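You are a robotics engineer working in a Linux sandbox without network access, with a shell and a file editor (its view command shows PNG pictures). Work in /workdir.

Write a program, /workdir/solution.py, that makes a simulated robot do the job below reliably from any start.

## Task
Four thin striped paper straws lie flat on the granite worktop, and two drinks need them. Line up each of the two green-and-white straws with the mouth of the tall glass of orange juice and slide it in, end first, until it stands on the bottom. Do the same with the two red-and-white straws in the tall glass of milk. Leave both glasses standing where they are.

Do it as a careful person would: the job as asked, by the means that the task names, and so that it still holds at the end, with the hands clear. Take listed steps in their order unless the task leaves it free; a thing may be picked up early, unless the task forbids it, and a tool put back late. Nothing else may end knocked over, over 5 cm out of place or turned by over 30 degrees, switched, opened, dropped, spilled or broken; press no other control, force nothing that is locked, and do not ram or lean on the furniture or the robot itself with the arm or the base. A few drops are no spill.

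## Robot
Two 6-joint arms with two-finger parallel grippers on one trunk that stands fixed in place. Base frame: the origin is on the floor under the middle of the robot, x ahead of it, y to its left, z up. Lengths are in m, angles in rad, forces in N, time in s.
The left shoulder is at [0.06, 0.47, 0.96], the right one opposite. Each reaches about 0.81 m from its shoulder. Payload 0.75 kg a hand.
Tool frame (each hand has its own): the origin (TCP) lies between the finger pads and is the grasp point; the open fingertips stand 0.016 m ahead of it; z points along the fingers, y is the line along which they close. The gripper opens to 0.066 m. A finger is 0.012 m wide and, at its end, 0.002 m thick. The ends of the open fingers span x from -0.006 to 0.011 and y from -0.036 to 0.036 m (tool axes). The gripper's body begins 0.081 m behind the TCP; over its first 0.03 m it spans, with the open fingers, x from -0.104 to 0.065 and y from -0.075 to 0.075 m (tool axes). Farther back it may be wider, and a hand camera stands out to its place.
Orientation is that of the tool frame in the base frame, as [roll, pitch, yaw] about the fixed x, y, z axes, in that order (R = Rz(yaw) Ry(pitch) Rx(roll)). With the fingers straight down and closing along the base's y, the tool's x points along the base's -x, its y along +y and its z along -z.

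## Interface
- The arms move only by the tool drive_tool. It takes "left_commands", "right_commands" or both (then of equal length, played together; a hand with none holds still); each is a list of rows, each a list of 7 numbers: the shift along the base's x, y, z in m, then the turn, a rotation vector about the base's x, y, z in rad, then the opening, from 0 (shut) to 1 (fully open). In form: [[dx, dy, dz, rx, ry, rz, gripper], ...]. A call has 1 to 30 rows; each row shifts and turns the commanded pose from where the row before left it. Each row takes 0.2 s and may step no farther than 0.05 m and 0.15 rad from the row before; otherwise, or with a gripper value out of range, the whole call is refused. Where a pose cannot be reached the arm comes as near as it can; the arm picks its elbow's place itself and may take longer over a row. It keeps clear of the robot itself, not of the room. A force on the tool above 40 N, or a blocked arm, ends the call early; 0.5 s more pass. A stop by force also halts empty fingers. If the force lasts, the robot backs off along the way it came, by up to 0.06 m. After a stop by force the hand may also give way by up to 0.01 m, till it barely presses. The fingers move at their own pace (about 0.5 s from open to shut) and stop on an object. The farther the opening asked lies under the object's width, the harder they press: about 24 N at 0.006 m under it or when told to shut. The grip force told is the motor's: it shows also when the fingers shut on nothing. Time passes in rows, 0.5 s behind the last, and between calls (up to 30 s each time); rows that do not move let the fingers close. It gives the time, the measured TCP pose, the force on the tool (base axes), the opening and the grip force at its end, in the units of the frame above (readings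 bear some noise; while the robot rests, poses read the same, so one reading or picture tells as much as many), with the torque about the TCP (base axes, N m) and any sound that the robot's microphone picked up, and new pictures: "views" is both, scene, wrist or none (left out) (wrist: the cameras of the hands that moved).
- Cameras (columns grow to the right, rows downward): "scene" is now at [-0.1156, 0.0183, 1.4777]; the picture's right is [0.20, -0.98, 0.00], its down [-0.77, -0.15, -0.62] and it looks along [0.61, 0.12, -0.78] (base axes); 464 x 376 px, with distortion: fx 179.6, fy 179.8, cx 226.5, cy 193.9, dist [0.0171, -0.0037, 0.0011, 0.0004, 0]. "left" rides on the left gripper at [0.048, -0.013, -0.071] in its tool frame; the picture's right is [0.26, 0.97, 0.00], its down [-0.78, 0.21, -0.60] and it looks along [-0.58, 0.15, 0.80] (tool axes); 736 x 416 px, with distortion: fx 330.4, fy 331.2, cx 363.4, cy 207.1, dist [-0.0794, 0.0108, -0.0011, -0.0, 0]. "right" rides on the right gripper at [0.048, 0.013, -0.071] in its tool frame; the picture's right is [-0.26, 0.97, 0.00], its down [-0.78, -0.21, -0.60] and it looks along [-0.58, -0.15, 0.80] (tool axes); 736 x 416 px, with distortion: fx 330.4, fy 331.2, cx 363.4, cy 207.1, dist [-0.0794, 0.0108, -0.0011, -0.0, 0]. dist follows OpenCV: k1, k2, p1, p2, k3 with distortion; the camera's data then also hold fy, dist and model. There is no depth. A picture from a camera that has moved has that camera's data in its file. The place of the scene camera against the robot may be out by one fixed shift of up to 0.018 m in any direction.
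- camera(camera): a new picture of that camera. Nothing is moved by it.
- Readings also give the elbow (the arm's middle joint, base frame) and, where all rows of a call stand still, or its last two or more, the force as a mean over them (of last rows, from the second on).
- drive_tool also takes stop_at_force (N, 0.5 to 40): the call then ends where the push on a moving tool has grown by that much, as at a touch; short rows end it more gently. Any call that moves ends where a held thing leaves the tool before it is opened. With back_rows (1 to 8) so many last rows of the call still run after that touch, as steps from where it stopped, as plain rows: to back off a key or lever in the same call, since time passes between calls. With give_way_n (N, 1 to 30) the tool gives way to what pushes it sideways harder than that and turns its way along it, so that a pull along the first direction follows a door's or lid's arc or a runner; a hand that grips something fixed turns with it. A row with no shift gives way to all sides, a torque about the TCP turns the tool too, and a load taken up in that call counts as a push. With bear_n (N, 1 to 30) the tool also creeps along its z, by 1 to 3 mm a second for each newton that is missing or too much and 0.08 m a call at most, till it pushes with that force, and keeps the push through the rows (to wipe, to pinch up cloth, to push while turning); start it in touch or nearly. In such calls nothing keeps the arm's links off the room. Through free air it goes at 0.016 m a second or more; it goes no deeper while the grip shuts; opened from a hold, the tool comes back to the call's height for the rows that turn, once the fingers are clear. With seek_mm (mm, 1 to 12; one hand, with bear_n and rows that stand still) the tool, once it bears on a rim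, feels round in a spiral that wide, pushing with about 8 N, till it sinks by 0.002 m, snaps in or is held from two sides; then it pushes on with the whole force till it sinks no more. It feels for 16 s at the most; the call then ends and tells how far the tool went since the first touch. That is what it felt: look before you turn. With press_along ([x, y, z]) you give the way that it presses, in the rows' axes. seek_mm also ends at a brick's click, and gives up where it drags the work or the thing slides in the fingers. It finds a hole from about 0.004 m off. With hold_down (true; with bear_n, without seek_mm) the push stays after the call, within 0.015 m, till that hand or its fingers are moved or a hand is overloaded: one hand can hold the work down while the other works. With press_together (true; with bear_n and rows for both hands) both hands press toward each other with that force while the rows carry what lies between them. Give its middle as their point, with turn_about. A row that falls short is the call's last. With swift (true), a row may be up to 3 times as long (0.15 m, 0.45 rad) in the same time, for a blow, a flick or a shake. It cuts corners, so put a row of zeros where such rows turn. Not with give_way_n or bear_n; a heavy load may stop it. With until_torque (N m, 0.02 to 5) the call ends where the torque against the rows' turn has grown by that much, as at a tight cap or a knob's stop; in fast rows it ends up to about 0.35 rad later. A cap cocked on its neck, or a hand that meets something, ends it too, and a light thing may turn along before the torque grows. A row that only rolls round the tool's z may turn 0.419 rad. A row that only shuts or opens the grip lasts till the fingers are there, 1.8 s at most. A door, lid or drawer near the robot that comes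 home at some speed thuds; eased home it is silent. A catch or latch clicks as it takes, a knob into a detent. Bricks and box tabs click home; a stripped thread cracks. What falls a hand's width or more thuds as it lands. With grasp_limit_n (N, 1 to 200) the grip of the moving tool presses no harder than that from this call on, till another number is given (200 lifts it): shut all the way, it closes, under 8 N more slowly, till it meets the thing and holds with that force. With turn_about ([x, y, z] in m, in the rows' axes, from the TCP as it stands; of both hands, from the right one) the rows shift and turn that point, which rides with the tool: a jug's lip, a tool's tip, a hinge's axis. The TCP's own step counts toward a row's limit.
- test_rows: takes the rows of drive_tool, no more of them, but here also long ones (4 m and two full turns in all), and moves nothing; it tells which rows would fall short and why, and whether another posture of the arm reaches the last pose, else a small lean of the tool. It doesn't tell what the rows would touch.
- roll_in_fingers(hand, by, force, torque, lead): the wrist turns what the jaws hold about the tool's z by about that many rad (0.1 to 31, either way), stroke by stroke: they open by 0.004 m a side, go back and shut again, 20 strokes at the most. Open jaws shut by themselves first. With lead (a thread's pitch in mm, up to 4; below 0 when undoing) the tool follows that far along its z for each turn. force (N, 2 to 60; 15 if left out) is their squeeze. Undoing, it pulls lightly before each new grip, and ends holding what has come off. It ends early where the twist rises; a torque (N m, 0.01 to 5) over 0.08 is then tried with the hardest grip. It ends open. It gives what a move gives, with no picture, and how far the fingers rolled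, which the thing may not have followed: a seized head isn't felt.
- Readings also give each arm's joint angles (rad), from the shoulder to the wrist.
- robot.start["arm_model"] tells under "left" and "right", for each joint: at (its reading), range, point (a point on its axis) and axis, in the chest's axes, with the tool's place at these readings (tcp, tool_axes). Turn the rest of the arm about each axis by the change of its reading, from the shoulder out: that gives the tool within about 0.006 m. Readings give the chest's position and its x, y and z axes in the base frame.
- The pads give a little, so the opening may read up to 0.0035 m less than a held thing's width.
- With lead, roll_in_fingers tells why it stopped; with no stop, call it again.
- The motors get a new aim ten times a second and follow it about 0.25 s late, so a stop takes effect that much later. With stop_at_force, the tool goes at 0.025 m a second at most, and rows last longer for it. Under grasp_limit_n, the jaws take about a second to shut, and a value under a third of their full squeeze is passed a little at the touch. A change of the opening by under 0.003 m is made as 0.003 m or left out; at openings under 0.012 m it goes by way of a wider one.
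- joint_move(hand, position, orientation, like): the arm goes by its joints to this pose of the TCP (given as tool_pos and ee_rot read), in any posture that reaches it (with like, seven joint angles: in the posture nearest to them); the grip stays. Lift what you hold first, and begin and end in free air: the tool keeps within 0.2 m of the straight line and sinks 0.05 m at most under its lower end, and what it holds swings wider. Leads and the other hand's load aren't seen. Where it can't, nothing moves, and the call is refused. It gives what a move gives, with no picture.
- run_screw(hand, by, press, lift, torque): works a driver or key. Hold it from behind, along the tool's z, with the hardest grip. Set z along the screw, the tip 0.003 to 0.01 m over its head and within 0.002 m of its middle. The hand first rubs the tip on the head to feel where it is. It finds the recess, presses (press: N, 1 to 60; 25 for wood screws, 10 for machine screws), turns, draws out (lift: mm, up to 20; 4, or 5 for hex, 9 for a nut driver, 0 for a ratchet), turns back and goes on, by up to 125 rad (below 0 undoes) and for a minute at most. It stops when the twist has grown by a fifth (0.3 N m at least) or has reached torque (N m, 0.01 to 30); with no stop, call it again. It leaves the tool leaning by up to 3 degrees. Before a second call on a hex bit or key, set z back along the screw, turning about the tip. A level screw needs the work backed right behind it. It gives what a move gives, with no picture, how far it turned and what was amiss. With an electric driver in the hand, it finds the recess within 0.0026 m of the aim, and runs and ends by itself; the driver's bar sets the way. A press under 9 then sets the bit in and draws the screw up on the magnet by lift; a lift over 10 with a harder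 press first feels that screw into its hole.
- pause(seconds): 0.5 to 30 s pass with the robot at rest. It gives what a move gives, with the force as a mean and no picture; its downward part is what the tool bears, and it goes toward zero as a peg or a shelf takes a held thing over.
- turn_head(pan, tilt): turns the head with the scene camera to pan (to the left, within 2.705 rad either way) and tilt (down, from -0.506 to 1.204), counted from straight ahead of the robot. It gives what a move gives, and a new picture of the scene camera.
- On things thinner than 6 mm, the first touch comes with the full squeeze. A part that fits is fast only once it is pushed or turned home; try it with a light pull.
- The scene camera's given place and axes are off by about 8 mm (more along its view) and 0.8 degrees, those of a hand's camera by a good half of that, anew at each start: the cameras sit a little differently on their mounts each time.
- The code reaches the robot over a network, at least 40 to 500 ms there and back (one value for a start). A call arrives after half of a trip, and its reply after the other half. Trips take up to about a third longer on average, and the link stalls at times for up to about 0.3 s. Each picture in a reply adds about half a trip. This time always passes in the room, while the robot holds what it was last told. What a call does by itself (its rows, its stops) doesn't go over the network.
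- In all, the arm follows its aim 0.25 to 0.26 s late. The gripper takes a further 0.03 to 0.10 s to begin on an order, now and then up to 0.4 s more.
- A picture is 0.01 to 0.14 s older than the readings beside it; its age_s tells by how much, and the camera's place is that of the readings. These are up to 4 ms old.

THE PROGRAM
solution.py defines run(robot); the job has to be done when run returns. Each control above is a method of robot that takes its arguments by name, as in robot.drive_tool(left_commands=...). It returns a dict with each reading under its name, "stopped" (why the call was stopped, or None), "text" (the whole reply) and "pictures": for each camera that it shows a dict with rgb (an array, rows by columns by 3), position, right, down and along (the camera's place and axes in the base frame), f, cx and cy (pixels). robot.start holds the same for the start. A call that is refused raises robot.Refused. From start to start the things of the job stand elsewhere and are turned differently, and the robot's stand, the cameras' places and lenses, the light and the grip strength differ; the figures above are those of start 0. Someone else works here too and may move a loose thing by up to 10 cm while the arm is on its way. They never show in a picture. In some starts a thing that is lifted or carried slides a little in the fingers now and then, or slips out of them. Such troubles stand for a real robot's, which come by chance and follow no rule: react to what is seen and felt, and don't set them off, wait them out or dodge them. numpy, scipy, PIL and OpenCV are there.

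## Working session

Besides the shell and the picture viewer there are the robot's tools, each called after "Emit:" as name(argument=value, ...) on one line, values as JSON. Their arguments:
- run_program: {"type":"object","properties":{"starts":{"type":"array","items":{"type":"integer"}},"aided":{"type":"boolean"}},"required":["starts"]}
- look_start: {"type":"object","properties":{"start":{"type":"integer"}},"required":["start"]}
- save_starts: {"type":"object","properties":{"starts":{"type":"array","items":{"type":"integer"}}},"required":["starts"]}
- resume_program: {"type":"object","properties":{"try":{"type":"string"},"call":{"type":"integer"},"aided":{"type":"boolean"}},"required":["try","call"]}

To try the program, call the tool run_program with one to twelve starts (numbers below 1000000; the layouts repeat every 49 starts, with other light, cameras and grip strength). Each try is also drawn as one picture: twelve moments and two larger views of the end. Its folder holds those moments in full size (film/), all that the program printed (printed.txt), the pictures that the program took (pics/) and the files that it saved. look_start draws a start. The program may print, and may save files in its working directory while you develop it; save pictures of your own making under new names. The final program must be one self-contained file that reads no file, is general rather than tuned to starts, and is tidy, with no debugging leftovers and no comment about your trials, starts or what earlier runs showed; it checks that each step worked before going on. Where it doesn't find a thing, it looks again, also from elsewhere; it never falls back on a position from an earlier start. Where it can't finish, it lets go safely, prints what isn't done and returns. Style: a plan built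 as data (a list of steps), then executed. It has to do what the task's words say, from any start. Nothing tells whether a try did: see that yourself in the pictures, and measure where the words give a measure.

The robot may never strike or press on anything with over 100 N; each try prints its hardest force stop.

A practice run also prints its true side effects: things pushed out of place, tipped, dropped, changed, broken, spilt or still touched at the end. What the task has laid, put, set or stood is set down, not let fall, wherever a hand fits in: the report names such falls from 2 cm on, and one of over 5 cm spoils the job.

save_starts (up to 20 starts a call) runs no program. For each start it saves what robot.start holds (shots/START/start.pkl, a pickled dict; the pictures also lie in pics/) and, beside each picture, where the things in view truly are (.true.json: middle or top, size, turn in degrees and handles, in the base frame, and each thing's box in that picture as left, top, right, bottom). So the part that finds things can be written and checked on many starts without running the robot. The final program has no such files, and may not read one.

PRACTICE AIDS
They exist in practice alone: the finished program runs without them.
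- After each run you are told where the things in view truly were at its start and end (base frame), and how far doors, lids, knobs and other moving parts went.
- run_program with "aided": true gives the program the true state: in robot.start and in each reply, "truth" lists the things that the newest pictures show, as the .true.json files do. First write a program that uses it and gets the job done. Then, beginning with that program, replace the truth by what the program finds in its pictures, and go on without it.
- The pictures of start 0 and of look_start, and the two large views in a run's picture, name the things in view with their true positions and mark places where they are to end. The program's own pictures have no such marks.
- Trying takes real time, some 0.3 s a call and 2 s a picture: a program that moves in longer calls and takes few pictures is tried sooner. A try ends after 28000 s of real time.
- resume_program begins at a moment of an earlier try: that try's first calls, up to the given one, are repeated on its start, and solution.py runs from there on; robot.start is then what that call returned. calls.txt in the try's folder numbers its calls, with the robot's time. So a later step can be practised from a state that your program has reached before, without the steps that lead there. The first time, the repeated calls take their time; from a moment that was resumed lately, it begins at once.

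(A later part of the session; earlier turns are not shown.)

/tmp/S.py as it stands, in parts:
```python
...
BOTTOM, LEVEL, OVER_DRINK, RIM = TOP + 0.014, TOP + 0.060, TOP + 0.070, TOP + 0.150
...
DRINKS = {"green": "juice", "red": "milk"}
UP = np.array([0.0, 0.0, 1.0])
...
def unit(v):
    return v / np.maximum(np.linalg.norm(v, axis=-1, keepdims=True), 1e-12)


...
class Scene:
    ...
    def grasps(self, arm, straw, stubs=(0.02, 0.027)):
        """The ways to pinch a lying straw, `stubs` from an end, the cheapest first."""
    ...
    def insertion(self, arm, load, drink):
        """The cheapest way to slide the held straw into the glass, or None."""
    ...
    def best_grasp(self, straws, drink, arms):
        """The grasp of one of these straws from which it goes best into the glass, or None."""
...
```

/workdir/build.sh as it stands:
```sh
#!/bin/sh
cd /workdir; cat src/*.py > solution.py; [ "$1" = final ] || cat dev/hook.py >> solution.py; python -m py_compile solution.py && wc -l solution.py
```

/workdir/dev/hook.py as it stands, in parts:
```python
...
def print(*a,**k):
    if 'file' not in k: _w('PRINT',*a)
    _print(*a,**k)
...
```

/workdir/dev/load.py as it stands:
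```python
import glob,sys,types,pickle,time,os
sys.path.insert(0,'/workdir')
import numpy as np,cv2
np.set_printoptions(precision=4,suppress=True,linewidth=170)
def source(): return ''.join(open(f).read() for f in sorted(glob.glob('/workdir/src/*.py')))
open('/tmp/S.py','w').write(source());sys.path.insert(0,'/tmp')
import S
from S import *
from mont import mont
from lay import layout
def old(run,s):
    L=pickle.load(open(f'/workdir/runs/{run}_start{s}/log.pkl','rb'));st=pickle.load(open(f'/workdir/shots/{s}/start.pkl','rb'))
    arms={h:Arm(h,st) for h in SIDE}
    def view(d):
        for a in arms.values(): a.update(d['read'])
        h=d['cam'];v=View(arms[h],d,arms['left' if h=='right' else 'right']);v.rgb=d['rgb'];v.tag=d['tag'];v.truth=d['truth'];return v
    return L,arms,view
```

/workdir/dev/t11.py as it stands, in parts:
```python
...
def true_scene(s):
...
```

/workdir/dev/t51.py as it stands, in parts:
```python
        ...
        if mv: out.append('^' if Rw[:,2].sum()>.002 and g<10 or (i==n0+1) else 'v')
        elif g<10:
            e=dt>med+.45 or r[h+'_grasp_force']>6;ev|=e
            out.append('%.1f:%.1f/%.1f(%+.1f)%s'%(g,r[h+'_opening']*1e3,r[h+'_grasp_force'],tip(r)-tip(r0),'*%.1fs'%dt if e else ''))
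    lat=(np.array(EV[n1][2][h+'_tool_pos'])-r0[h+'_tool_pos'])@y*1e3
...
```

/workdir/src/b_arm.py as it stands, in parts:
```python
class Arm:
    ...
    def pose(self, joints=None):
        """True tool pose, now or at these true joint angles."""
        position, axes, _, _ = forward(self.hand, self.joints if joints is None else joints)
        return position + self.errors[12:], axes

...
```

Emit:
run_program(starts=[27,22,28,33], aided=true)

```text
start 27: the program ran to its end; ended at 1006 s after 720 calls; force stops 0; side effects: straws straw7 broken; picture: runs/040_start27/film.png
truly, at the start (base frame, m): paper straw middle [0.532, 0.154, 0.903], turned -176.0 degrees; glass top [0.469, 0.094, 0.914], turned -169.0 degrees; paper straw middle [0.323, 0.222, 0.903], turned 111.0 degrees; paper straw middle [0.293, -0.123, 0.903], turned 102.0 degrees; glass top [0.512, 0.003, 0.914], turned -170.0 degrees; paper straw middle [0.432, -0.281, 0.903], turned 94.0 degrees; tall glass middle [0.469, 0.094, 0.975], turned -169.0 degrees; tall glass middle [0.512, 0.003, 0.975], turned -170.0 degrees; top island storage unit drawer middle [0.502, -0.12, 0.78], slid to 0.0 (shut 0.0, open 0.475); dial middle [0.61, -0.33, 0.948], turned to 0.0 degrees (shut 0.0, open 355.0)
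truly, at the end (base frame, m): paper straw middle [0.532, 0.145, 0.903], turned 179.0 degrees; glass top [0.469, 0.094, 0.914], turned -169.0 degrees; paper straw middle [0.309, 0.22, 0.902], turned 100.0 degrees; paper straw middle [0.287, -0.098, 0.903], turned 103.0 degrees; glass top [0.512, 0.003, 0.914], turned -170.0 degrees; paper straw middle [0.433, -0.264, 0.903], turned 93.0 degrees; kitchen timer middle [0.61, -0.33, 0.917], turned -80.0 degrees; top island storage unit drawer middle [0.502, -0.12, 0.78], slid to 0.0 (shut 0.0, open 0.475); tall glass middle [0.512, 0.003, 0.975], turned -170.0 degrees; kitchen scale middle [0.82, -0.28, 0.909], turned -94.0 degrees; second island storage unit drawer middle [0.502, -0.12, 0.636], slid to 0.0 (shut 0.0, open 0.475); tall glass middle [0.469, 0.094, 0.975], turned -169.0 degrees
truly, parts that move: top island storage unit drawer slides from 0 (shut) to 475 (open) mm: 0 at the start, 0 to 0 on the way, 0 at the end; dial turns from 0 (shut) to 355 (open) degrees: 0 at the start, 0 to 0 on the way, 0 at the end; kitchen scale tare button slides from 0 (shut) to 2 (open) mm: -0 at the start, -0 to -0 on the way, -0 at the end; right island crockery cupboard door turns from 0 (shut) to 108 (open) degrees: 0 at the start, 0 to 0 on the way, 0 at the end; second island storage unit drawer slides from 0 (shut) to 475 (open) mm: 0 at the start, 0 to 0 on the way, 0 at the end; peeler swivel turns from -30 (shut) to 30 (open) degrees: 18.7 at the start, 18.7 to 18.7 on the way, 18.7 at the end; third island storage unit drawer slides from 0 (shut) to 475 (open) mm: 0 at the start, 0 to 0 on the way, 0 at the end
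3 green the fingers missed the straw
4 green the straw did not come up with the fingers
5 green the straw is not where it was

start 22: the program ran to its end; ended at 978 s after 833 calls; force stops 0; side effects: none; picture: runs/040_start22/film.png
truly, at the start (base frame, m): paper straw middle [0.48, 0.318, 0.903], turned -97.0 degrees; glass top [0.62, 0.219, 0.914], turned 106.0 degrees; paper straw middle [0.406, 0.313, 0.903], turned -94.0 degrees; paper straw middle [0.401, 0.006, 0.903], turned -69.0 degrees; glass top [0.586, 0.051, 0.914], turned -117.0 degrees; paper straw middle [0.614, -0.157, 0.903], turned 133.0 degrees; tall glass middle [0.586, 0.051, 0.975], turned -117.0 degrees; tall glass middle [0.62, 0.219, 0.975], turned 106.0 degrees; top island storage unit drawer middle [0.502, -0.07, 0.78], slid to 0.0 (shut 0.0, open 0.475); dial middle [0.61, -0.28, 0.948], turned to 0.0 degrees (shut 0.0, open 355.0); kitchen timer middle [0.61, -0.28, 0.917], turned -80.0 degrees
truly, at the end (base frame, m): glass top [0.62, 0.219, 0.914], turned 106.0 degrees; paper straw middle [0.415, 0.303, 0.903], turned -94.0 degrees; paper straw middle [0.419, 0.039, 0.903], turned -66.0 degrees; paper straw middle [0.614, -0.157, 0.903], turned 133.0 degrees; tall glass middle [0.586, 0.051, 0.975], turned -117.0 degrees; tall glass middle [0.62, 0.219, 0.975], turned 106.0 degrees; top island storage unit drawer middle [0.502, -0.07, 0.78], slid to 0.0 (shut 0.0, open 0.475); vegetable peeler middle [0.757, 0.21, 0.943], turned -150.0 degrees; second island storage unit drawer middle [0.502, -0.07, 0.636], slid to 0.0 (shut 0.0, open 0.475); dial middle [0.61, -0.28, 0.948], turned to 0.0 degrees (shut 0.0, open 355.0)
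truly, parts that move: top island storage unit drawer slides from 0 (shut) to 475 (open) mm: 0 at the start, 0 to 0 on the way, 0 at the end; dial turns from 0 (shut) to 355 (open) degrees: 0 at the start, 0 to 0 on the way, 0 at the end; kitchen scale tare button slides from 0 (shut) to 2 (open) mm: -0 at the start, -0 to -0 on the way, -0 at the end; second island storage unit drawer slides from 0 (shut) to 475 (open) mm: 0 at the start, 0 to 0 on the way, 0 at the end; third island storage unit drawer slides from 0 (shut) to 475 (open) mm: 0 at the start, 0 to 0 on the way, 0 at the end
6 red the fingers missed the straw
8 red the straw is not where it was

start 28: the program ran to its end; ended at 1052 s after 893 calls; force stops 1, the hardest at 52 N; side effects: straws straw7 broken; picture: runs/040_start28/film.png
truly, at the start (base frame, m): paper straw middle [0.489, 0.232, 0.903], turned -156.0 degrees; glass top [0.414, 0.089, 0.914], turned -156.0 degrees; paper straw middle [0.306, 0.191, 0.903], turned 111.0 degrees; paper straw middle [0.468, -0.005, 0.903], turned -2.0 degrees; glass top [0.616, -0.014, 0.914], turned 101.0 degrees; paper straw middle [0.478, -0.232, 0.903], turned -146.0 degrees; tall glass middle [0.414, 0.089, 0.975], turned -156.0 degrees; tall glass middle [0.616, -0.014, 0.975], turned 101.0 degrees; top island storage unit drawer middle [0.502, -0.12, 0.78], slid to 0.0 (shut 0.0, open 0.475); dial middle [0.61, -0.33, 0.948], turned to 0.0 degrees (shut 0.0, open 355.0); kitchen timer middle [0.61, -0.33, 0.917], turned -80.0 degrees
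truly, at the end (base frame, m): paper straw middle [0.49, 0.245, 0.903], turned -156.0 degrees; glass top [0.414, 0.089, 0.914], turned -156.0 degrees; paper straw middle [0.291, 0.199, 0.902], turned 106.0 degrees; paper straw middle [0.479, 0.011, 0.903], turned -2.0 degrees; glass top [0.616, -0.014, 0.914], turned 101.0 degrees; paper straw middle [0.463, -0.219, 0.903], turned -139.0 degrees; dial middle [0.61, -0.33, 0.948], turned to 0.0 degrees (shut 0.0, open 355.0); kitchen timer middle [0.61, -0.33, 0.917], turned -80.0 degrees; tall glass middle [0.616, -0.014, 0.975], turned 101.0 degrees; top island storage unit drawer middle [0.502, -0.12, 0.78], slid to 0.0 (shut 0.0, open 0.475); tall glass middle [0.414, 0.089, 0.975], turned -156.0 degrees; kitchen scale middle [0.82, -0.28, 0.909], turned -94.0 degrees; second island storage unit drawer middle [0.502, -0.12, 0.636], slid to 0.0 (shut 0.0, open 0.475); teaspoon middle [0.88, -0.04, 0.907], turned -10.0 degrees; vegetable peeler middle [0.757, 0.16, 0.943], turned -150.0 degrees
truly, parts that move: top island storage unit drawer slides from 0 (shut) to 475 (open) mm: 0 at the start, 0 to 0 on the way, 0 at the end; dial turns from 0 (shut) to 355 (open) degrees: 0 at the start, 0 to 0 on the way, 0 at the end; kitchen scale tare button slides from 0 (shut) to 2 (open) mm: -0 at the start, -0 to -0 on the way, -0 at the end; right island crockery cupboard door turns from 0 (shut) to 108 (open) degrees: 0 at the start, 0 to 0 on the way, 0 at the end; second island storage unit drawer slides from 0 (shut) to 475 (open) mm: 0 at the start, 0 to 0 on the way, 0 at the end; third island storage unit drawer slides from 0 (shut) to 475 (open) mm: 0 at the start, 0 to 0 on the way, 0 at the end
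0 green the left arm stopped: stopped in row 1 (left hand): the force on the tool passed its limit at 52 N (the readings are from after the stop); the commanded pose is now the measured one
3 green the fingers missed the straw
faint
5 green the fingers missed the straw
11 red the straw did not come up with the fingers

start 33: the program ran to its end; ended at 832 s after 703 calls; force stops 0; side effects: none; picture: runs/040_start33/film.png
truly, at the start (base frame, m): paper straw middle [0.55, 0.3, 0.903], turned -90.0 degrees; glass top [0.625, 0.173, 0.914], turned -81.0 degrees; paper straw middle [0.496, 0.209, 0.903], turned 108.0 degrees; paper straw middle [0.41, 0.025, 0.903], turned -36.0 degrees; glass top [0.618, -0.005, 0.914], turned 56.0 degrees; paper straw middle [0.411, -0.17, 0.903], turned 38.0 degrees; tall glass middle [0.618, -0.005, 0.975], turned 56.0 degrees; tall glass middle [0.625, 0.173, 0.975], turned -81.0 degrees; top island storage unit drawer middle [0.552, -0.07, 0.78], slid to 0.0 (shut 0.0, open 0.475)
truly, at the end (base frame, m): paper straw middle [0.553, 0.306, 0.903], turned -91.0 degrees; glass top [0.625, 0.173, 0.914], turned -81.0 degrees; paper straw middle [0.511, 0.221, 0.903], turned 108.0 degrees; paper straw middle [0.412, 0.027, 0.903], turned -34.0 degrees; glass top [0.618, -0.005, 0.914], turned 56.0 degrees; paper straw middle [0.42, -0.184, 0.903], turned 42.0 degrees; dial middle [0.66, -0.28, 0.948], turned to 0.0 degrees (shut 0.0, open 355.0); kitchen timer middle [0.66, -0.28, 0.917], turned -80.0 degrees; top island storage unit drawer middle [0.552, -0.07, 0.78], slid to 0.0 (shut 0.0, open 0.475); tall glass middle [0.618, -0.005, 0.975], turned 56.0 degrees; second island storage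 unit drawer middle [0.552, -0.07, 0.636], slid to 0.0 (shut 0.0, open 0.475); kitchen scale tare button middle [0.78, -0.279, 0.919], slid to -0.0 (shut 0.0, open 0.002)
truly, parts that move: top island storage unit drawer slides from 0 (shut) to 475 (open) mm: 0 at the start, 0 to 0 on the way, 0 at the end; dial turns from 0 (shut) to 355 (open) degrees: 0 at the start, 0 to 0 on the way, 0 at the end; kitchen scale tare button slides from 0 (shut) to 2 (open) mm: -0 at the start, -0 to -0 on the way, -0 at the end; second island storage unit drawer slides from 0 (shut) to 475 (open) mm: 0 at the start, 0 to 0 on the way, 0 at the end; third island storage unit drawer slides from 0 (shut) to 475 (open) mm: 0 at the start, 0 to 0 on the way, 0 at the end
2 green the fingers missed the straw
3 green the straw is not where it was
6 red the straw did not come up with the fingers
7 red the straw is not where it was
9 red the straw is not where it was
11 red the fingers missed the straw
```

```bash
cd /workdir && sed -i "s/if mv: out.append.*/if mv: out.append('^' if Rw[:,2].sum()>0 else 'v')/; s/elif g<10:/elif g<9:/; s/'%.1f:%.1f\/%.1f(%+.1f)%s'%(g,/'[%.1f]%.1f:%.1f\/%.1f(%+.1f)%s'%(EV[i-1][2][h+'_opening']*1e3,g,/" dev/t51.py && python dev/t51.py 040 16 | cut -c1-520
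```

```text
start22 med 1.0
  l 0 g #45 z 3.2 rp -15 -19 lat -1.6 True 29 [11.6]6.0:5.5/1.3(+0.8)
  l 1 g #102 z 0.8 rp 22 9 lat 0.4 True 18 [10.3]5.5:5.3/1.5(+1.0)
  l 2 g #152 z 2.9 rp 21 -18 lat 4.1 True 93 [10.3]5.5:5.3/1.6(+0.9)
  l 3 g #273 z 0.8 rp -21 27 lat -0.1 True 20 [11.4]5.6:5.3/1.4(+1.4)
  l 4 g #322 z -0.2 rp -22 9 lat 0.7 True 26 [10.3]5.5:5.3/2.0(+1.2)
  l 5 g #378 z 1.4 rp -22 -9 lat -0.1 True 45 [10.4]5.6:5.5/1.6(+0.7)
  r 6 r #453 z -0.4 rp 21 9 lat -0.6 False 107 [13.1]7.0:6.5/0.4(+0.3) [9.9]6.6:7.2/0.0(-0.1) ^ [10.8]7.6:7.8/0.1(-0.1) ^ [10.8]7.6:8.0/0.0(+0.1) ^ [10.4]7.2:7.0/0.5(+0.3) [10.8]7.6:7.4/0.1(+0.7) [11.2]7.2:6.7/0.0(-0.2) ^ [9.9]6.6:7.0/0.0(+0.4) [10.8]7.6:8.0/0.0(+1.0) [11.0]6.8:7.4/0.0(-0.2) ^ [9.9]6.6:7.6/0.1(+1.6)
  r 7 r #580 z 0.5 rp -22 26 lat 0.1 True 17 [9.3]5.5:5.3/1.6(+0.7)
  l 8 r #635 z 2.1 rp 22 -10 lat 1.0 True 55 [12.7]8.2:7.4/0.0(-0.0) ^ [10.1]6.9:6.3/0.0(+0.2) ^ [10.6]7.4:7.0/0.1(-0.0) ^ [11.2]7.2:7.2/0.5(+0.2) [9.7]6.5:7.2/0.3(+0.4) [10.6]7.4:6.8/0.9(+0.4) [11.0]6.8:6.3/0.5(+0.6) [9.9]6.6:7.8/0.3(+0.2) ^ [10.6]7.4:7.0/0.0(+0.7) [11.8]6.4:5.9/0.9(+0.9) [10.4]5.6:5.3/0.8(+1.1) [11.0]6.8:6.3/0.3(+0.7)
  r 9 r #720 z 0.5 rp -21 18 lat -0.8 True 26 [10.3]5.5:5.5/1.7(+1.5)
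  l 10 r #777 z 3.3 rp 22 -18 lat 2.1 True 42 [10.4]5.6:5.3/1.3(+1.0)
start27 med 1.2
  l 0 g #45 z 2.4 rp 21 -9 lat 2.6 True 32 [10.5]5.8:5.5/1.4(+1.1)
  l 1 g #105 z 1.8 rp -21 -10 lat 1.7 True 29 [10.5]5.8:5.1/1.2(+1.3)
  l 2 g #164 z 3.3 rp -21 -18 lat 2.9 True 62 [11.3]7.4:7.0/0.0(+0.0) ^ [10.5]7.3:6.6/0.0(+0.1) ^ [10.1]6.9:7.8/0.1(+0.2) ^ [11.3]7.4:7.0/0.0(+0.6) [10.9]6.6:6.6/0.1(+1.0) [10.5]7.3:7.4/0.0(+0.5) [11.3]7.4:8.2/0.0(+0.6) [10.5]7.3:8.2/0.0(+0.8) [11.3]7.4:6.6/0.0(+1.3) [11.7]8.2:7.4/0.1(+0.9) [10.5]7.3:7.4/0.1(+0.9) [11.3]7.4:8.6/0.1(+0.6) [11.3]7.4:6.6/0.1(+1.2)
  l 3 g #255 z 0.1 rp 22 0 lat 1.1 False 100 [12.5]7.8:7.0/0.1(+0.5) [10.1]6.9:7.0/0.0(+1.1) [10.9]6.6:6.2/0.0(+1.2) [10.9]6.6:6.2/0.2(+0.9) [10.1]6.9:6.6/0.1(+0.9) [10.5]5.8:5.1/0.1(+1.2) [10.9]6.6:5.9/0.1(+1.2) [10.5]5.8:5.5/0.0(+1.2) [10.5]5.8:5.1/0.1(+1.2) [10.9]6.6:6.2/0.1(+1.2) [10.1]6.9:7.4/0.0(+1.0) [11.3]5.5:4.7/0.1(+1.5) v [11.3]7.4:6.6/0.0(+0.0) ^ [10.1]6.9:6.6/0.0(+0.4)
  l 4 g #372 z 0.5 rp 22 9 lat 6.8 True 35 [10.5]5.8:5.5/1.1(+1.3)
  r 5 r #442 z 3.2 rp 15 -28 lat 0.5 True 5 [9.4]5.6:5.5/1.1(+0.5)
  r 6 r #479 z 0.6 rp -21 27 lat 1.4 True 7 [10.5]5.8:5.5/1.2(+0.6)
  r 7 r #515 z 1.9 rp 22 -9 lat -0.1 True 17 [11.3]5.5:5.1/1.1(+1.1)
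  r 8 r #562 z 1.2 rp 14 19 lat 3.0 True 21 [12.9]6.6:5.9/1.1(+0.1) ^ [10.1]6.9:7.4/0.0(+0.1) ^ [9.7]6.5:6.6/0.0(+0.6) [10.1]6.9:5.9/0.1(+0.3)*1.7s ^ [10.1]6.9:7.4/0.1(+0.1) ^ [10.9]6.6:6.2/0.0(+1.1) [11.3]5.5:6.2/0.1(+1.1) [10.1]6.9:6.6/0.0(+0.6) [10.5]5.8:5.5/1.1(+1.4)
  r 9 r #614 z 2.3 rp -22 27 lat 0.8 True 8 [11.3]5.5:5.1/2.8(+1.0)
  r 10 r #653 z 2.2 rp 21 27 lat 2.0 True 54 [12.9]6.6:5.9/0.0(-0.0) ^ [9.4]6.2:5.9/1.1(+0.2)*1.7s ^ [9.7]6.5:6.2/0.5(+0.8) [10.9]6.6:6.6/0.9(+0.6) [10.1]6.9:7.0/0.2(+0.4) [10.5]5.8:5.9/0.6(+0.8) [10.9]6.6:6.2/0.5(+0.6) [9.4]5.6:5.9/1.2(+0.4) ^ ^ [10.9]6.6:6.6/0.0(+1.7) v [11.3]7.4:7.0/0.1(+1.8) v
start28 med 1.0
  l 0 g #60 z 3.5 rp -21 -18 lat 1.5 True 31 [11.7]8.2:7.0/0.0(-0.0) ^ [9.7]6.5:6.6/0.0(-0.1) ^ [10.1]6.9:7.0/0.0(+0.4)*1.6s [10.5]7.3:7.0/0.1(+0.6) [10.1]6.9:7.8/0.0(+0.4) [10.9]6.6:7.0/0.0(+0.7) [11.7]8.2:7.4/0.1(+0.7) [10.5]7.3:6.6/0.0(+0.9) [11.3]7.4:7.0/0.1(+0.7) [10.9]6.6:6.2/0.1(+0.8) [10.1]6.9:7.8/0.1(+0.7) [10.9]6.6:5.9/0.1(+0.9) [11.7]6.2:5.5/0.6(+1.0) [10.5]5.8:5.5/0.6(+1.0)
  l 1 g #119 z 4.1 rp -22 -27 lat 2.0 True 27 [11.3]5.5:5.1/1.4(+1.3)
  r 2 g #175 z 3.2 rp -21 -19 lat 5.8 False 103 [12.9]6.6:7.4/0.4(+0.1) ^ [10.5]7.3:7.8/0.0(+0.2) ^ [10.5]7.3:6.2/0.0(+0.1) ^ [10.5]7.3:7.4/0.0(-0.1) ^ [9.7]6.5:6.2/0.0(+0.2) ^ [10.5]7.3:6.6/0.1(+0.2) ^ [10.9]6.6:5.9/0.1(+0.0) ^ [9.7]6.5:5.9/0.3(+0.2) ^
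  l 3 g #298 z 0.8 rp -22 27 lat 2.3 True 31 [12.9]6.6:5.9/0.1(+1.1) [10.5]5.8:5.9/0.6(+0.8) [10.5]5.8:5.5/0.5(+1.2) [11.3]5.5:5.1/0.5(+1.5) v [10.1]6.9:7.4/0.0(+0.0) ^ [10.5]7.3:7.8/0.1(+0.4) [10.9]6.6:6.2/0.0(+1.0) [10.1]6.9:6.2/0.0(+1.1)*1.7s [11.3]5.5:6.2/0.1(+1.2) [11.3]5.5:5.1/0.9(+1.5) v [9.7]6.5:7.4/2.0(+0.0) ^ ^
  l 4 g #360 z 2.4 rp -21 -18 lat -3.0 False 96 [11.3]7.4:6.6/0.1(+0.4) [9.7]6.5:6.2/0.1(+0.9) [10.1]6.9:6.2/0.2(+0.9) [10.5]5.8:5.5/0.0(+0.9) [9.7]6.2:6.2/0.1(+0.9) [10.5]5.8:5.5/0.1(+1.2) [10.9]6.6:7.0/0.0(+0.9) [10.1]6.9:6.2/0.1(+0.7) [10.5]5.8:5.1/0.0(+1.3) [10.5]5.8:5.5/0.1(+1.4) [10.1]6.9:6.2/0.1(+1.7) v [10.1]6.9:5.9/0.0(+0.3)*1.5s [10.1]6.9:6.6/0.1(+1.0) [10.1]6.9:6.6/0.0(+1.1) [9.7]6.2:6.2/0.0(+1.2)
  r 5 r #476 z -1.5 rp 15 0 lat 0.0 True 35 [11.3]5.5:5.5/1.8(+0.4)
  r 6 r #539 z 5.1 rp 22 -27 lat 0.5 True 65 [10.5]5.8:5.5/1.5(+1.0)
  r 7 r #632 z 2.2 rp 22 -9 lat 1.7 True 30 [11.3]5.5:5.1/1.3(+1.3)
  r 8 r #691 z -0.5 rp -15 19 lat 3.0 True 43 [11.3]5.5:5.5/1.3(+1.3)
  r 9 r #767 z -0.0 rp -22 18 lat 4.7 True 55 [11.3]5.5:5.5/1.7(+1.1)
  r 10 r #851 z 0.1 rp -22 9 lat 3.3 True 26 [11.3]5.5:5.1/2.0(+1.2)
start33 med 1.0
  l 0 g #47 z -1.6 rp -15 19 lat 0.8 True 17 [11.4]5.6:5.4/2.3(+0.9)
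  l 1 g #100 z -3.0 rp -21 0 lat 2.9 True 33 [11.4]5.6:5.4/1.5(+1.5)
  l 2 g #165 z 1.4 rp 22 -18 lat 5.8 False 74 [12.6]8.0:7.5/0.2(+0.3) [10.2]7.0:6.9/0.1(+1.4) [10.8]7.6:7.8/0.1(+1.3) [11.7]8.2:7.5/0.1(+1.3) [10.5]7.3:7.2/0.1(+1.7) v [11.1]7.0:7.5/0.1(+0.4) [11.7]8.2:7.5/0.0(+1.4) [10.5]7.3:7.5/0.1(+0.9) [11.1]7.0:6.3/0.1(+1.4) v [11.1]7.0:6.6/1.4(+0.5) ^ ^ [10.2]7.0:7.2/0.0(+0.2) [10.8]6.4:6.6/0.5(+1.2)
  l 3 g #264 z -0.7 rp -22 9 lat -0.6 True 5 [10.5]5.8:5.4/1.2(+1.4)
  l 4 g #297 z 0.5 rp 22 -9 lat 2.0 True 28 [10.5]5.8:5.4/1.3(+0.7)
  r 5 r #355 z 1.0 rp -22 -9 lat 1.9 True 89 [10.5]5.8:5.4/1.5(+0.8)
  l 6 r #481 z 2.8 rp -22 -27 lat 1.8 True 51 [11.4]5.6:5.1/1.3(+1.3)
  r 7 r #565 z 3.3 rp -22 -18 lat -0.4 True 9 [11.4]5.6:5.1/1.2(+1.6)
  r 8 r #604 z 0.5 rp -21 9 lat 9.0 False 97 [12.0]6.8:5.7/0.0(-0.0) ^ [10.5]7.3:6.9/0.0(+0.3) [10.5]7.3:7.2/0.0(+0.8) [10.8]7.6:6.9/0.0(+1.0) [10.5]7.3:7.8/0.1(+1.2) [10.8]7.6:8.4/0.1(+1.0) [11.4]7.6:7.2/0.0(+1.4) [10.2]7.0:6.6/0.0(+1.1) [10.5]7.3:8.1/0.0(+0.8) [11.1]7.0:6.6/0.0(+1.3) [10.5]7.3:6.9/0.0(+1.4) [10.8]7.6:7.5/0.1(+1.1) [11.4]7.6:6.6/0.1(+1.2) [10.5]7.3:7.5/0.0(+0.9) [10.5]7.3:7.8/0.0(+1.1)
```

```bash
cd /workdir && python dev/t51.py 040 200 | grep -E "med|\*" | python -c "
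import sys,re
for l in sys.stdin:
    if '*' not in l: print(l.strip());continue
    w=l.split();print(' '.join(w[:13]))
    for i,x in enumerate(w):
        if '*' in x: print('      ',' '.join(w[max(13,i-3):i+4]))
"; python - <<'E'
import pickle,numpy as np
for s in (27,28):
    EV=pickle.load(open('runs/040_start%d/log.pkl'%s,'rb'))[0]
    last={}
    for i,(n,kw,r) in enumerate(EV):
        for t in r.get('truth') or []:
            if t['name']=='paper straw' and t['centre'][2]<.9026 and t['centre'][1]>.15 and t['centre'][0]<.35:
                print(s,i,t['centre']);break
        else: continue
        break
E
```

```text
start22 med 1.0
l 8 r #635 z 2.1 rp 22 -10 lat 1.0 True 55
       [10.1]6.9:6.3/0.2(+0.6) [11.0]6.8:7.2/0.1(+0.6) [10.1]6.9:7.8/0.0(+0.4) [10.6]6.0:6.5/0.1(+0.9)*1.7s [11.2]7.2:6.8/0.2(+0.6) [10.6]6.0:5.5/0.7(+1.0) [10.3]5.5:6.3/0.0(+0.8)
start27 med 1.2
l 2 g #164 z 3.3 rp -21 -18 lat 2.9 True 62
       v [9.7]6.5:6.6/0.0(+0.1) ^ [10.9]6.6:7.4/0.1(+0.5)*1.7s [10.5]5.8:5.9/0.9(+1.0) [10.5]5.8:5.5/1.2(+1.1)
l 3 g #255 z 0.1 rp 22 0 lat 1.1 False 100
       [11.3]7.4:6.6/0.0(+0.0) ^ [10.1]6.9:6.6/0.0(+0.4) [9.7]6.5:5.9/0.1(+0.8)*1.7s [10.5]5.8:5.1/0.0(+1.4) [10.1]6.9:7.0/0.1(+1.1) [10.9]6.6:5.9/0.1(+1.2)
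r 8 r #562 z 1.2 rp 14 19 lat 3.0 True 21
       [10.1]6.9:7.4/0.0(+0.1) ^ [9.7]6.5:6.6/0.0(+0.6) [10.1]6.9:5.9/0.1(+0.3)*1.7s ^ [10.1]6.9:7.4/0.1(+0.1) ^
r 10 r #653 z 2.2 rp 21 27 lat 2.0 True 54
       [12.9]6.6:5.9/0.0(-0.0) ^ [9.4]6.2:5.9/1.1(+0.2)*1.7s ^ [9.7]6.5:6.2/0.5(+0.8) [10.9]6.6:6.6/0.9(+0.6)
start28 med 1.0
l 0 g #60 z 3.5 rp -21 -18 lat 1.5 True 31
       ^ [9.7]6.5:6.6/0.0(-0.1) ^ [10.1]6.9:7.0/0.0(+0.4)*1.6s [10.5]7.3:7.0/0.1(+0.6) [10.1]6.9:7.8/0.0(+0.4) [10.9]6.6:7.0/0.0(+0.7)
l 3 g #298 z 0.8 rp -22 27 lat 2.3 True 31
       ^ [10.5]7.3:7.8/0.1(+0.4) [10.9]6.6:6.2/0.0(+1.0) [10.1]6.9:6.2/0.0(+1.1)*1.7s [11.3]5.5:6.2/0.1(+1.2) [11.3]5.5:5.1/0.9(+1.5) v
l 4 g #360 z 2.4 rp -21 -18 lat -3.0 False 96
       [10.5]5.8:5.5/0.1(+1.4) [10.1]6.9:6.2/0.1(+1.7) v [10.1]6.9:5.9/0.0(+0.3)*1.5s [10.1]6.9:6.6/0.1(+1.0) [10.1]6.9:6.6/0.0(+1.1) [9.7]6.2:6.2/0.0(+1.2)
start33 med 1.0
27 232 [0.311, 0.222, 0.902]
28 154 [0.286, 0.198, 0.902]
```

```bash
cd /workdir && ls shots | tr '\n' ' '; ls dev | tr '\n' ' '; grep -l "best_grasp" dev/*.py; ls shots/27 shots/27/pics; cat shots/27/pics/000_scene.true.json | head -c 1500
```

```text
0 1 10 11 12 13 14 15 16 17 18 19 2 20 21 22 23 24 25 26 27 28 29 3 30 31 32 33 34 35 36 37 38 39 4 40 41 42 43 44 45 46 47 48 5 6 7 8 9 closings.py ed.py exp_dent.py exp_grip2.py exp_grip3.py exp_grip4.py exp_grip5.py exp_grip6.py exp_sync.py explib.py feels.py feels2.py grip.py hook.py kin.py load.py plot.py replay.py rp.py slam0.py squeeze.py t1.py t10.py t11.py t12.py t13.py t2.py t20.py t21.py t22.py t23.py t3.py t30.py t31.py t32.py t33.py t34.py t35.py t36.py t37.py t38.py t39.py t4.py t40.py t41.py t42.py t43.py t44.py t45.py t46.py t47.py t48.py t49.py t5.py t50.py t51.py t52.py t6.py t7.py t8.py t9.py dev/exp_dent.py
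dev/exp_grip3.py
dev/exp_grip4.py
dev/exp_grip5.py
dev/hook.py
dev/t11.py
shots/27:
pics
start.pkl

shots/27/pics:
000_left.json
000_left.png
000_left.true.json
000_right.json
000_right.png
000_right.true.json
000_scene.json
000_scene.png
000_scene.true.json
{"time_s": 0.0, "things": [{"name": "paper straw", "centre": [0.532, 0.154, 0.903], "size": [0.197, 0.006, 0.006], "yaw": -176.0, "tilt": 0, "foot_top_z": [0.9, 0.906]}, {"name": "glass", "top": [0.469, 0.094, 0.914], "size": [0.041, 0.041], "yaw": -169.0}, {"name": "paper straw", "centre": [0.323, 0.222, 0.903], "size": [0.197, 0.006, 0.006], "yaw": 111.0, "tilt": 0, "foot_top_z": [0.9, 0.906], "box": [116, 235, 172, 258]}, {"name": "paper straw", "centre": [0.293, -0.123, 0.903], "size": [0.197, 0.006, 0.006], "yaw": 102.0, "tilt": 0, "foot_top_z": [0.9, 0.906], "box": [214, 234, 263, 250]}, {"name": "glass", "top": [0.512, 0.003, 0.914], "size": [0.041, 0.041], "yaw": -170.0}, {"name": "paper straw", "centre": [0.432, -0.281, 0.903], "size": [0.197, 0.006, 0.006], "yaw": 94.0, "tilt": 0, "foot_top_z": [0.9, 0.906], "box": [248, 208, 290, 215]}, {"name": "tall glass", "centre": [0.469, 0.094, 0.975], "size": [0.064, 0.062, 0.15], "yaw": -169.0, "tilt": 0, "foot_top_z": [0.9, 1.05], "box": [173, 182, 190, 219]}, {"name": "tall glass", "centre": [0.512, 0.003, 0.975], "size": [0.064, 0.062, 0.15], "yaw": -170.0, "tilt": 0, "foot_top_z": [0.9, 1.05], "box": [192, 174, 210, 209]}, {"name": "top island storage unit drawer", "centre": [0.502, -0.12, 0.78], "handles": [[0.257, -0.12, 0.797]], "moves": "slides", "axis": [-1.0, 0.0, 0.0], "now": 0.0, "shut_open": [0.0, 0.475], "box": [175, 248, 296, 273]}, {"name": "dial", "centre": [0.61, -0.33, 0.948], "moves": "turns", "axis": [0
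```

```bash
cd /workdir && cat dev/t11.py
```

```text
from load import *
def true_scene(s):
    st=pickle.load(open(f'/workdir/shots/{s}/start.pkl','rb'));arms=[Arm(h,st) for h in SIDE]
    for a in arms: a.read_joints=a.sent=mirrored(PARK,a)
    sc=Scene(arms);ST,GL,_=layout(s)
    if len(GL)<2 or len(ST)<4: return None
    E=[np.array(t['centre'])+np.outer([-.0985,.0985],heading(np.radians(t['yaw']))) for t in ST]
    sc.lying={'green':E[:2],'red':E[2:]};sc.glasses={d:np.r_[g['top'][:2],RIM] for d,g in zip(('juice','milk'),GL)}
    P=map_points(MAP_CELLS);sc.worktop=types.SimpleNamespace(room=np.maximum(np.minimum(P[...,0]-.27,.7-P[...,0]),0),to_clutter=np.maximum(.7-P[...,0],0))
    return sc
if __name__=='__main__':
  for s in [int(a) for a in sys.argv[1:]] or range(49):
    sc=true_scene(s)
    if sc is None: continue
    out=f'{s:2d}';t=time.time()
    for c,d in DRINKS.items():
        for k in range(2):
            g=sc.best_grasp(sc.lying[c],d,sc.arms)
            if g is None: out+=' | NONE';sc.lying[c].pop();continue
            a=g.arm;w=sc.insertion(a,g.load,d);ax=unit(g.load[1]-g.load[0])
            out+=' | %s g%.1f p%3.0f r%3.0f i%.1f'%(a.hand[0],g.cost,np.degrees(np.arcsin(ax[2])),np.degrees(np.arcsin(g.pose[1][2,1])),w.cost)
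            sc.lying[c]=[x for x in sc.lying[c] if x is not g.straw]
            try:
                def go(q):
                    r=sc.route(a,q);a.read_joints=a.sent=q
                a.asked_opening=a.opening=.026;go(a.solve(g.pose[0]+HOVER*UP,g.pose[1]));a.load=g.load;a.asked_opening=a.opening=.005;go(a.solve(*w.pose(g.load,0.)))
                p,R=a.pose();pts=np.r_[glass_outline(sc.glasses[d]),p+along(a.load,7)[2:]@R.T]
                o=sc.other(a);q=sc.viewpoint(o,pts,[a.solve(*w.pose(g.load,1.))]);e,ea=o.camera(q)
                seen=sample(np.float32(~o.finger_mask(.066)),(o.lens.pixels((pts-e)@ea)[None]-1.5)/4).mean();out+=' v%.1f,%.2f'%(seen,np.linalg.norm(e-sc.glasses[d]));sc.route(o,q)
            except Trouble as e: out+=' '+str(e)
            a.load=None;a.read_joints=a.sent=mirrored(PARK,a)
            l=unit(w.leans[1]*[1,1,0]);f=sc.glasses[d]-.026*l+(BOTTOM-RIM)*UP;sc.standing[d].append(np.array([f,f+.197*unit(sc.glasses[d]+.026*l-f)]))
    print(out,'%.0fs'%(time.time()-t),flush=True)
```

```bash
cd /workdir && ./build.sh && nproc && cat dev/load.py | head -30; cat > dev/t53.py <<'E'
from t11 import *
from multiprocessing import Pool
def one(s):
    sc=true_scene(s)
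    if sc is None: return '%d skip'%s
    out=[]
    for c,d in DRINKS.items():
        for k in range(2):
            g=sc.best_grasp(sc.lying[c],d,sc.arms)
            if g is None: out.append('%d %s NONE'%(s,c));sc.lying[c].pop();continue
            a=g.arm;w=sc.insertion(a,g.load,d);ax=unit(g.load[1]-g.load[0]);deg=lambda g:abs(round(np.degrees(np.arcsin(g.pose[1][2,1]/np.cos(0)))))
            if deg(g)>3:
                line='%2d %s%d %s cost %.1f p%3.0f r%3.0f i%.1f'%(s,c[0],k,a.hand[0],g.cost,np.degrees(np.arcsin(ax[2])),deg(g),w.cost)
                for stubs in ((.02,.027),(.035,.045),(.06,.075),(.09,.0985)):
                    gs=[x for arm in sc.arms for x in sc.grasps(arm,g.straw,stubs)]
                    line+=' |'
                    for lim in (3,11,17):
                        b=[x.cost-(np.arcsin(x.pose[1][2,1])/.2)**2 for x in gs if deg(x)<=lim];line+=' %4.1f'%min(b) if b else '    -'
                out.append(line)
            sc.lying[c]=[x for x in sc.lying[c] if x is not g.straw]
            l=unit(w.leans[1]*[1,1,0]);f=sc.glasses[d]-.026*l+(BOTTOM-RIM)*UP;sc.standing[d].append(np.array([f,f+.197*unit(sc.glasses[d]+.026*l-f)]))
    return '\n'.join(out)
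if __name__=='__main__':
    with Pool(4) as p:
        for r in p.imap(one,range(49)):
            if r: print(r,flush=True)
E
cd dev && time OMP_NUM_THREADS=1 python t53.py
```

```text
1635 solution.py
2
import glob,sys,types,pickle,time,os
sys.path.insert(0,'/workdir')
import numpy as np,cv2
np.set_printoptions(precision=4,suppress=True,linewidth=170)
def source(): return ''.join(open(f).read() for f in sorted(glob.glob('/workdir/src/*.py')))
open('/tmp/S.py','w').write(source());sys.path.insert(0,'/tmp')
import S
from S import *
from mont import mont
from lay import layout
def old(run,s):
    L=pickle.load(open(f'/workdir/runs/{run}_start{s}/log.pkl','rb'));st=pickle.load(open(f'/workdir/shots/{s}/start.pkl','rb'))
    arms={h:Arm(h,st) for h in SIDE}
    def view(d):
        for a in arms.values(): a.update(d['read'])
        h=d['cam'];v=View(arms[h],d,arms['left' if h=='right' else 'right']);v.rgb=d['rgb'];v.tag=d['tag'];v.truth=d['truth'];return v
    return L,arms,viewmultiprocessing.pool.RemoteTraceback: 
"""
Traceback (most recent call last):
  File "/workdir/dev/t53.py", line 4, in one
    sc=true_scene(s)
  File "/workdir/dev/t11.py", line 5, in true_scene
    sc=Scene(arms);ST,GL,_=layout(s)
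                           ~~~~~~^^^
  File "/workdir/lay.py", line 4, in layout
    th=json.load(open(f'shots/{s}/pics/000_scene.true.json'))['things']
                 ~~~~^^^^^^^^^^^^^^^^^^^^^^^^^^^^^^^^^^^^^^^
FileNotFoundError: [Errno 2] No such file or directory: 'shots/0/pics/000_scene.true.json'
"""

The above exception was the direct cause of the following exception:

Traceback (most recent call last):
  File "/workdir/dev/t53.py", line 25, in <module>
    for r in p.imap(one,range(49)):
             ~~~~~~^^^^^^^^^^^^^^^
FileNotFoundError: [Errno 2] No such file or directory: 'shots/0/pics/000_scene.true.json'

real	0m0.848s
user	0m0.464s
sys	0m0.179s
```

```bash
cd /workdir && sed -i 's/Pool(4)/Pool(2)/' dev/t53.py && time OMP_NUM_THREADS=1 python dev/t53.py
```

```text
multiprocessing.pool.RemoteTraceback: 
"""
Traceback (most recent call last):
  File "/workdir/dev/t53.py", line 4, in one
    sc=true_scene(s)
  File "/workdir/dev/t11.py", line 9, in true_scene
    P=map_points(MAP_CELLS);sc.worktop=types.SimpleNamespace(room=np.maximum(np.minimum(P[...,0]-.27,.7-P[...,0]),0),to_clutter=np.maximum(.7-P[...,0],0))
                 ^^^^^^^^^
NameError: name 'MAP_CELLS' is not defined
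"""

The above exception was the direct cause of the following exception:

Traceback (most recent call last):
  File "/workdir/dev/t53.py", line 25, in <module>
    for r in p.imap(one,range(49)):
             ~~~~~~^^^^^^^^^^^^^^^
NameError: name 'MAP_CELLS' is not defined

real	0m0.555s
user	0m0.414s
sys	0m0.072s
```

```bash
cd /workdir && cat src/c_views.py
```

```text
# ---------------------------------------------------------------- pictures and the map

MAP_CORNER, MAP_SIZE, CELL = np.array([0.15, -0.66]), (520, 900), 0.0015


def camera_pose(picture):
    axes = np.array([picture["right"], picture["down"], picture["along"]], float).T
    return np.array(picture["position"], float), Rotation.from_matrix(axes).as_matrix()


def map_points(cells, height=TOP):
    """Points of the base frame for map cells (row, column)."""
    flat = MAP_CORNER + CELL * np.asarray(cells, float)
    return np.concatenate([flat, np.full(flat.shape[:-1] + (1,), height)], -1)


def map_lookup(layer, points):
    cells = np.round((points[..., :2] - MAP_CORNER) / CELL).astype(int)
    return layer[np.clip(cells[..., 0], 0, MAP_SIZE[0] - 1), np.clip(cells[..., 1], 0, MAP_SIZE[1] - 1)]


@functools.lru_cache
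def map_layer(height):
    """Points of the base frame for all map cells."""
    return np.float32(map_points(np.moveaxis(np.indices(MAP_SIZE), 0, -1), height))


def blur(image, sigma):
    return cv2.GaussianBlur(image, (0, 0), sigma)


def disc(radius):
    return cv2.getStructuringElement(cv2.MORPH_ELLIPSE, (2 * int(radius) + 1,) * 2)


def sample(image, pixels):
    """Values of a picture at pixel positions (..., 2); zero outside it."""
    flat = np.ascontiguousarray(pixels, np.float32).reshape(-1, pixels.shape[-2], 2)
    values = [cv2.remap(image, flat[i:i + 30000], None, cv2.INTER_LINEAR)
              for i in range(0, len(flat), 30000)]
    return np.concatenate(values).reshape(pixels.shape[:-1])


def roughness(shade, fine, coarse, window):
    """Local median of the detail between two scales, in thousandths."""
    detail = np.abs(blur(shade, fine) - blur(shade, coarse))
    return cv2.medianBlur(np.uint8(np.minimum(detail * 1000, 255)), window)


def peak_offset(grid, i, j):
    """Where between the cells the peak at (i, j) lies."""
    if not (0 < i < grid.shape[0] - 1 and 0 < j < grid.shape[1] - 1):
        return np.zeros(2)
    return np.array([0.5 * (a - c) / (a - 2 * b + c - 1e-9)
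                     for a, b, c in (grid[i - 1:i + 2, j], grid[i, j - 1:j + 2])])


class Lens:
    def __init__(self, picture):
        self.focal = np.array([picture["f"], picture.get("fy", picture["f"])])
        self.centre = np.array([picture["cx"], picture["cy"]])
        self.distortion = np.array(picture.get("dist", np.zeros(5)), float)
        self.size = picture["rgb"].shape[1::-1]
        # A coarse grid of unit rays, one for each square of 4 x 4 pixels.
        pixels = np.stack(np.meshgrid(*(np.arange(1.5, size, 4) for size in self.size)), -1)
        flat = cv2.undistortPoints(((pixels - self.centre) / self.focal).reshape(-1, 1, 2),
                                   np.eye(3), self.distortion).reshape(pixels.shape)
        self.rays = unit(np.concatenate([flat, np.ones_like(flat[..., :1])], -1))

    def pixels(self, points):
        """Pixel positions of points in the camera's frame."""
        depth = np.maximum(points[..., 2], 1e-4)
        x, y = points[..., 0] / depth, points[..., 1] / depth
        k1, k2, p1, p2 = self.distortion[:4].tolist()
        square = np.minimum(x * x + y * y, 4)
        scale = 1 + square * (k1 + k2 * square)
        bent = np.stack([x * scale + 2 * p1 * x * y + p2 * (square + 2 * x * x),
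                         y * scale + 2 * p2 * x * y + p1 * (square + 2 * y * y)], -1)
        bent *= self.focal
        bent += self.centre
        return np.clip(bent, -1e4, 1e4)


class Shot:
    """Where a hand's camera stood for a picture, and the grain of the granite that it saw."""

    def __init__(self, arm, picture):
        self.arm = arm
        eye, eye_axes = camera_pose(picture)
        tool_axes = eye_axes @ arm.mount[1].T
        self.read_joints = inverse(arm.hand, eye - tool_axes @ arm.mount[0], tool_axes)
        self.eye, self.axes = arm.camera(self.read_joints)
        self.covered = self.grain = None

    def rays_to(self, cells):
        return unit((map_points(cells) - self.eye) @ self.axes)

    def hits(self, rays):
        """Where rays meet the worktop, and how that moves with the camera's pose."""
        rays = rays @ self.axes.T
        spans = rays * ((TOP - self.eye[2]) / rays[:, 2:])
        by_shift = np.eye(3)[:2] - (rays[:, :2] / rays[:, 2:])[:, :, None] * UP
        by_turn = np.cross(spans[:, None, :], by_shift)
        return (self.eye + spans)[:, :2], np.concatenate([by_shift, by_turn], -1)


class View:
    """A picture of a hand's camera: its shot, and what each pixel looks like."""

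    def __init__(self, arm, picture, other_arm):
        self.shot, self.lens = Shot(arm, picture), arm.lens
        centres, radii = other_arm.balls(other_arm.joints, other_arm.opening)
        towards = (centres - self.eye) @ self.shot.axes
        tangent = np.sqrt(np.maximum((towards ** 2).sum(1) - radii ** 2, 0))
        hidden = arm.finger_mask(arm.opening) | (self.lens.rays @ towards.T > tangent).any(-1)
        self.clear = cv2.resize(np.float32(~hidden), self.lens.size, interpolation=cv2.INTER_LINEAR)

        colour = picture["rgb"].astype(np.float32) + 8
        self.shade = np.log(colour.mean(2))
        grain, speckle = (roughness(self.shade, *scale) for scale in ((1.0, 4.0, 15), (0.8, 1.6, 7)))
        light = cv2.medianBlur(picture["rgb"].max(2), 11)
        grainy = (grain > 14) & (light > 0.4 * np.percentile(light, 90)) & (self.clear > 0.5)
        grey = np.median(colour[grainy] if grainy.sum() > 500 else colour.reshape(-1, 3), axis=0)
        red, green, blue = np.moveaxis(colour / grey, -1, 0)
        tint = blur(np.abs(np.log(red / blue)), 3.0)
        self.granite = cv2.erode(np.uint8(grainy & (tint < 0.16)), disc(3))
        self.looks = {
            "green": green - np.maximum(red, blue),
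            "red": red - green - 2 * np.maximum(green - blue, 0),
            "juice": np.uint8((green > 1.35 * blue) & (red > 1.05 * green) & (red > 0.6)),
            "milk": np.uint8((speckle < 8) & (green > 0.7) & (tint < 0.3)),
            "rim": np.clip(cv2.morphologyEx(self.shade, cv2.MORPH_BLACKHAT, disc(4)), 0, 0.9)}

    @property
    def eye(self):
        return self.shot.eye

    def pixels(self, points):
        eye, axes = (part.astype(points.dtype) for part in (self.eye, self.shot.axes))
        return self.lens.pixels((points - eye) @ axes)

    def sees(self, points):
        return sample(self.clear, self.pixels(points))

    def without(self, straw, colour):
        """This view with a known straw blanked out."""
        points, rest = along(straw, 100), np.ones_like(self.clear)
        radii = 0.5 + self.lens.focal[0] * STRAW_RADIUS / np.linalg.norm(points - self.eye, axis=1)
        for pixel, radius in zip(self.pixels(points), radii):
            cv2.circle(rest, np.round(pixel).astype(int).tolist(), round(radius), 0.0, -1)
        view = copy.copy(self)
        view.clear, view.looks = self.clear * rest, {colour: self.looks[colour] * rest}
        return view

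    def flatten(self):
        """Lay the granite's grain out on the map, as the shot's pose has it."""
        points = map_layer(TOP)
        pixels, spans = self.pixels(points), points - np.float32(self.eye)
        footprint = np.einsum("ijk,ijk->ij", spans, spans) / (self.eye[2] - TOP) / self.lens.focal[0]
        covered = np.float32((sample(self.granite, pixels) > 0) & (footprint < 0.004))
        shade = sample(blur(self.shade, 0.7), pixels) * covered
        fine, coarse = (blur(shade, s) / (blur(covered, s) + 1e-6) for s in (0.8, 5.0))
        self.shot.covered, self.shot.grain = np.uint8(covered), (fine - coarse) * covered


def match_grain(first, second, reach, half=11):
    """Rays of two shots to the same patches of granite, searched within `reach` cells."""
    whole = cv2.erode(first.covered, np.ones((2 * half - 3,) * 2)) * second.covered
    edge = half + reach
    cells = np.argwhere(whole[edge:-edge:12, edge:-edge:12]) * 12 + edge
    found = []
    for i, j in cells[::len(cells) // 80 + 1]:
        fit = cv2.matchTemplate(second.grain[i - edge:i + edge + 1, j - edge:j + edge + 1],
                                first.grain[i - half:i + half + 1, j - half:j + half + 1],
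                                cv2.TM_CCOEFF_NORMED)
        u, v = np.unravel_index(fit.argmax(), fit.shape)
        if fit[u, v] > 0.55 and min(u, v) > 0 and max(u, v) < 2 * reach:
            du, dv = peak_offset(fit, u, v)
            found.append((i, j, i + u + du - reach, j + v + dv - reach))
    if len(found) < 8:
        return None
    found = np.array(found)
    warp, agree = cv2.findHomography(found[:, :2], found[:, 2:], cv2.RANSAC, 1.3)
    if warp is None or agree.sum() < 8:
        return None
    found = found[agree.ravel() > 0]
    return first.rays_to(found[:, :2]), second.rays_to(found[:, 2:])


class Worktop:
    """Ties the shots together by the granite, which also calibrates the arms."""

    POSE_SPREAD = np.array([0.0012] * 3 + [0.004] * 3)
    LATER_SHOTS = 20

    def __init__(self, arms, views):
        self.arms, self.survey = arms, [view.shot for view in views]
        self.shots = list(self.survey)
        for reach in (40, 8, 3):
            for view in views:
                view.flatten()
            self.ties = self.tie(itertools.combinations(self.survey, 2), reach)
            self.adjust()
        if len({shot for tie in self.ties for shot in tie[:2]}) < 0.7 * len(views):
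            raise Trouble("the pictures of the worktop do not fit together")
        for view in views:
            view.flatten()
        total = sum(shot.grain for shot in self.survey)
        bare = np.zeros(MAP_SIZE, np.uint8)
        for shot in self.survey:
            rest = total - shot.grain
            energy = blur(shot.grain ** 2, 3.0) * blur(rest ** 2, 3.0)
            bare |= blur(shot.grain * rest, 3.0) > 0.7 * np.sqrt(energy + 1e-6)
        bare = cv2.morphologyEx(bare, cv2.MORPH_OPEN, disc(0.006 / CELL))
        bare = cv2.morphologyEx(bare, cv2.MORPH_CLOSE, disc(0.012 / CELL))
        # Distance from each cell to what is not bare granite, and to what of that is behind the edge.
        self.room = cv2.distanceTransform(bare, cv2.DIST_L2, 5) * CELL
        before_edge = 1 - np.maximum.accumulate(bare, axis=0)
        self.to_clutter = cv2.distanceTransform(bare | before_edge, cv2.DIST_L2, 5) * CELL

    @staticmethod
    def tie(pairs, reach):
        matches = [(first, second, match_grain(first, second, reach)) for first, second in pairs]
        return [(first, second, *rays) for first, second, rays in matches if rays]

    def add(self, view):
        view.flatten()
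        self.shots = self.survey + (self.shots[len(self.survey):] + [view.shot])[-self.LATER_SHOTS:]
        self.ties = [tie for tie in self.ties if tie[0] in self.shots]
        self.ties += self.tie([(view.shot, known) for known in self.survey], 8)
        view.shot.covered = view.shot.grain = None
        self.adjust()

    def adjust(self):
        """Least squares for all camera poses and both arms' errors."""
        poses = 6 * len(self.shots)
        slot = {shot: np.arange(6 * i, 6 * i + 6) for i, shot in enumerate(self.shots)}
        slot.update({arm: poses + np.arange(15 * i, 15 * i + 15) for i, arm in enumerate(self.arms)})
        for _ in range(4):
            normal, gradient = np.zeros((poses + 30,) * 2), np.zeros(poses + 30)

            def include(owners, slope, miss):
                index = np.concatenate([slot[owner] for owner in owners])
                normal[np.ix_(index, index)] += slope.T @ slope
                gradient[index] += slope.T @ miss

            for arm in self.arms:
                include([arm], np.diag(1 / arm.ERROR_SPREAD), arm.errors / arm.ERROR_SPREAD)
                own = [shot for shot in self.shots if shot.arm is arm]
                misses = np.array([self.pose_misses(arm, own, arm.errors + step)
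                                   for step in np.vstack([np.zeros(15), 1e-5 * np.eye(15)])])
                for i, shot in enumerate(own):
                    slope = np.c_[np.eye(6), (misses[1:, i] - misses[0, i]).T / 1e-5]
                    include([shot, arm], slope / self.POSE_SPREAD[:, None],
                            misses[0, i] / self.POSE_SPREAD)
            for first, second, rays, other_rays in self.ties:
                (spots, slope), (others, other_slope) = first.hits(rays), second.hits(other_rays)
                miss = spots - others
                weight = 1 / (0.001 * (1 + (miss ** 2).sum(1, keepdims=True) / 0.001 ** 2) ** 0.25)
                slope = np.concatenate([slope, -other_slope], -1) * weight[:, :, None]
                include([first, second], slope.reshape(-1, 12), (miss * weight).ravel())

            step = -np.linalg.solve(normal, gradient)
            for arm in self.arms:
                arm.errors = arm.errors + step[slot[arm]]
            for shot in self.shots:
                shot.eye = shot.eye + step[slot[shot][:3]]
                shot.axes = turn(step[slot[shot][3:]]) @ shot.axes

    @staticmethod
    def pose_misses(arm, shots, errors):
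        eyes, axes = arm.camera(np.array([shot.read_joints for shot in shots]), errors)
        return np.c_[np.array([shot.eye for shot in shots]) - eyes,
                     turn_between(axes, np.array([shot.axes for shot in shots]))]
```

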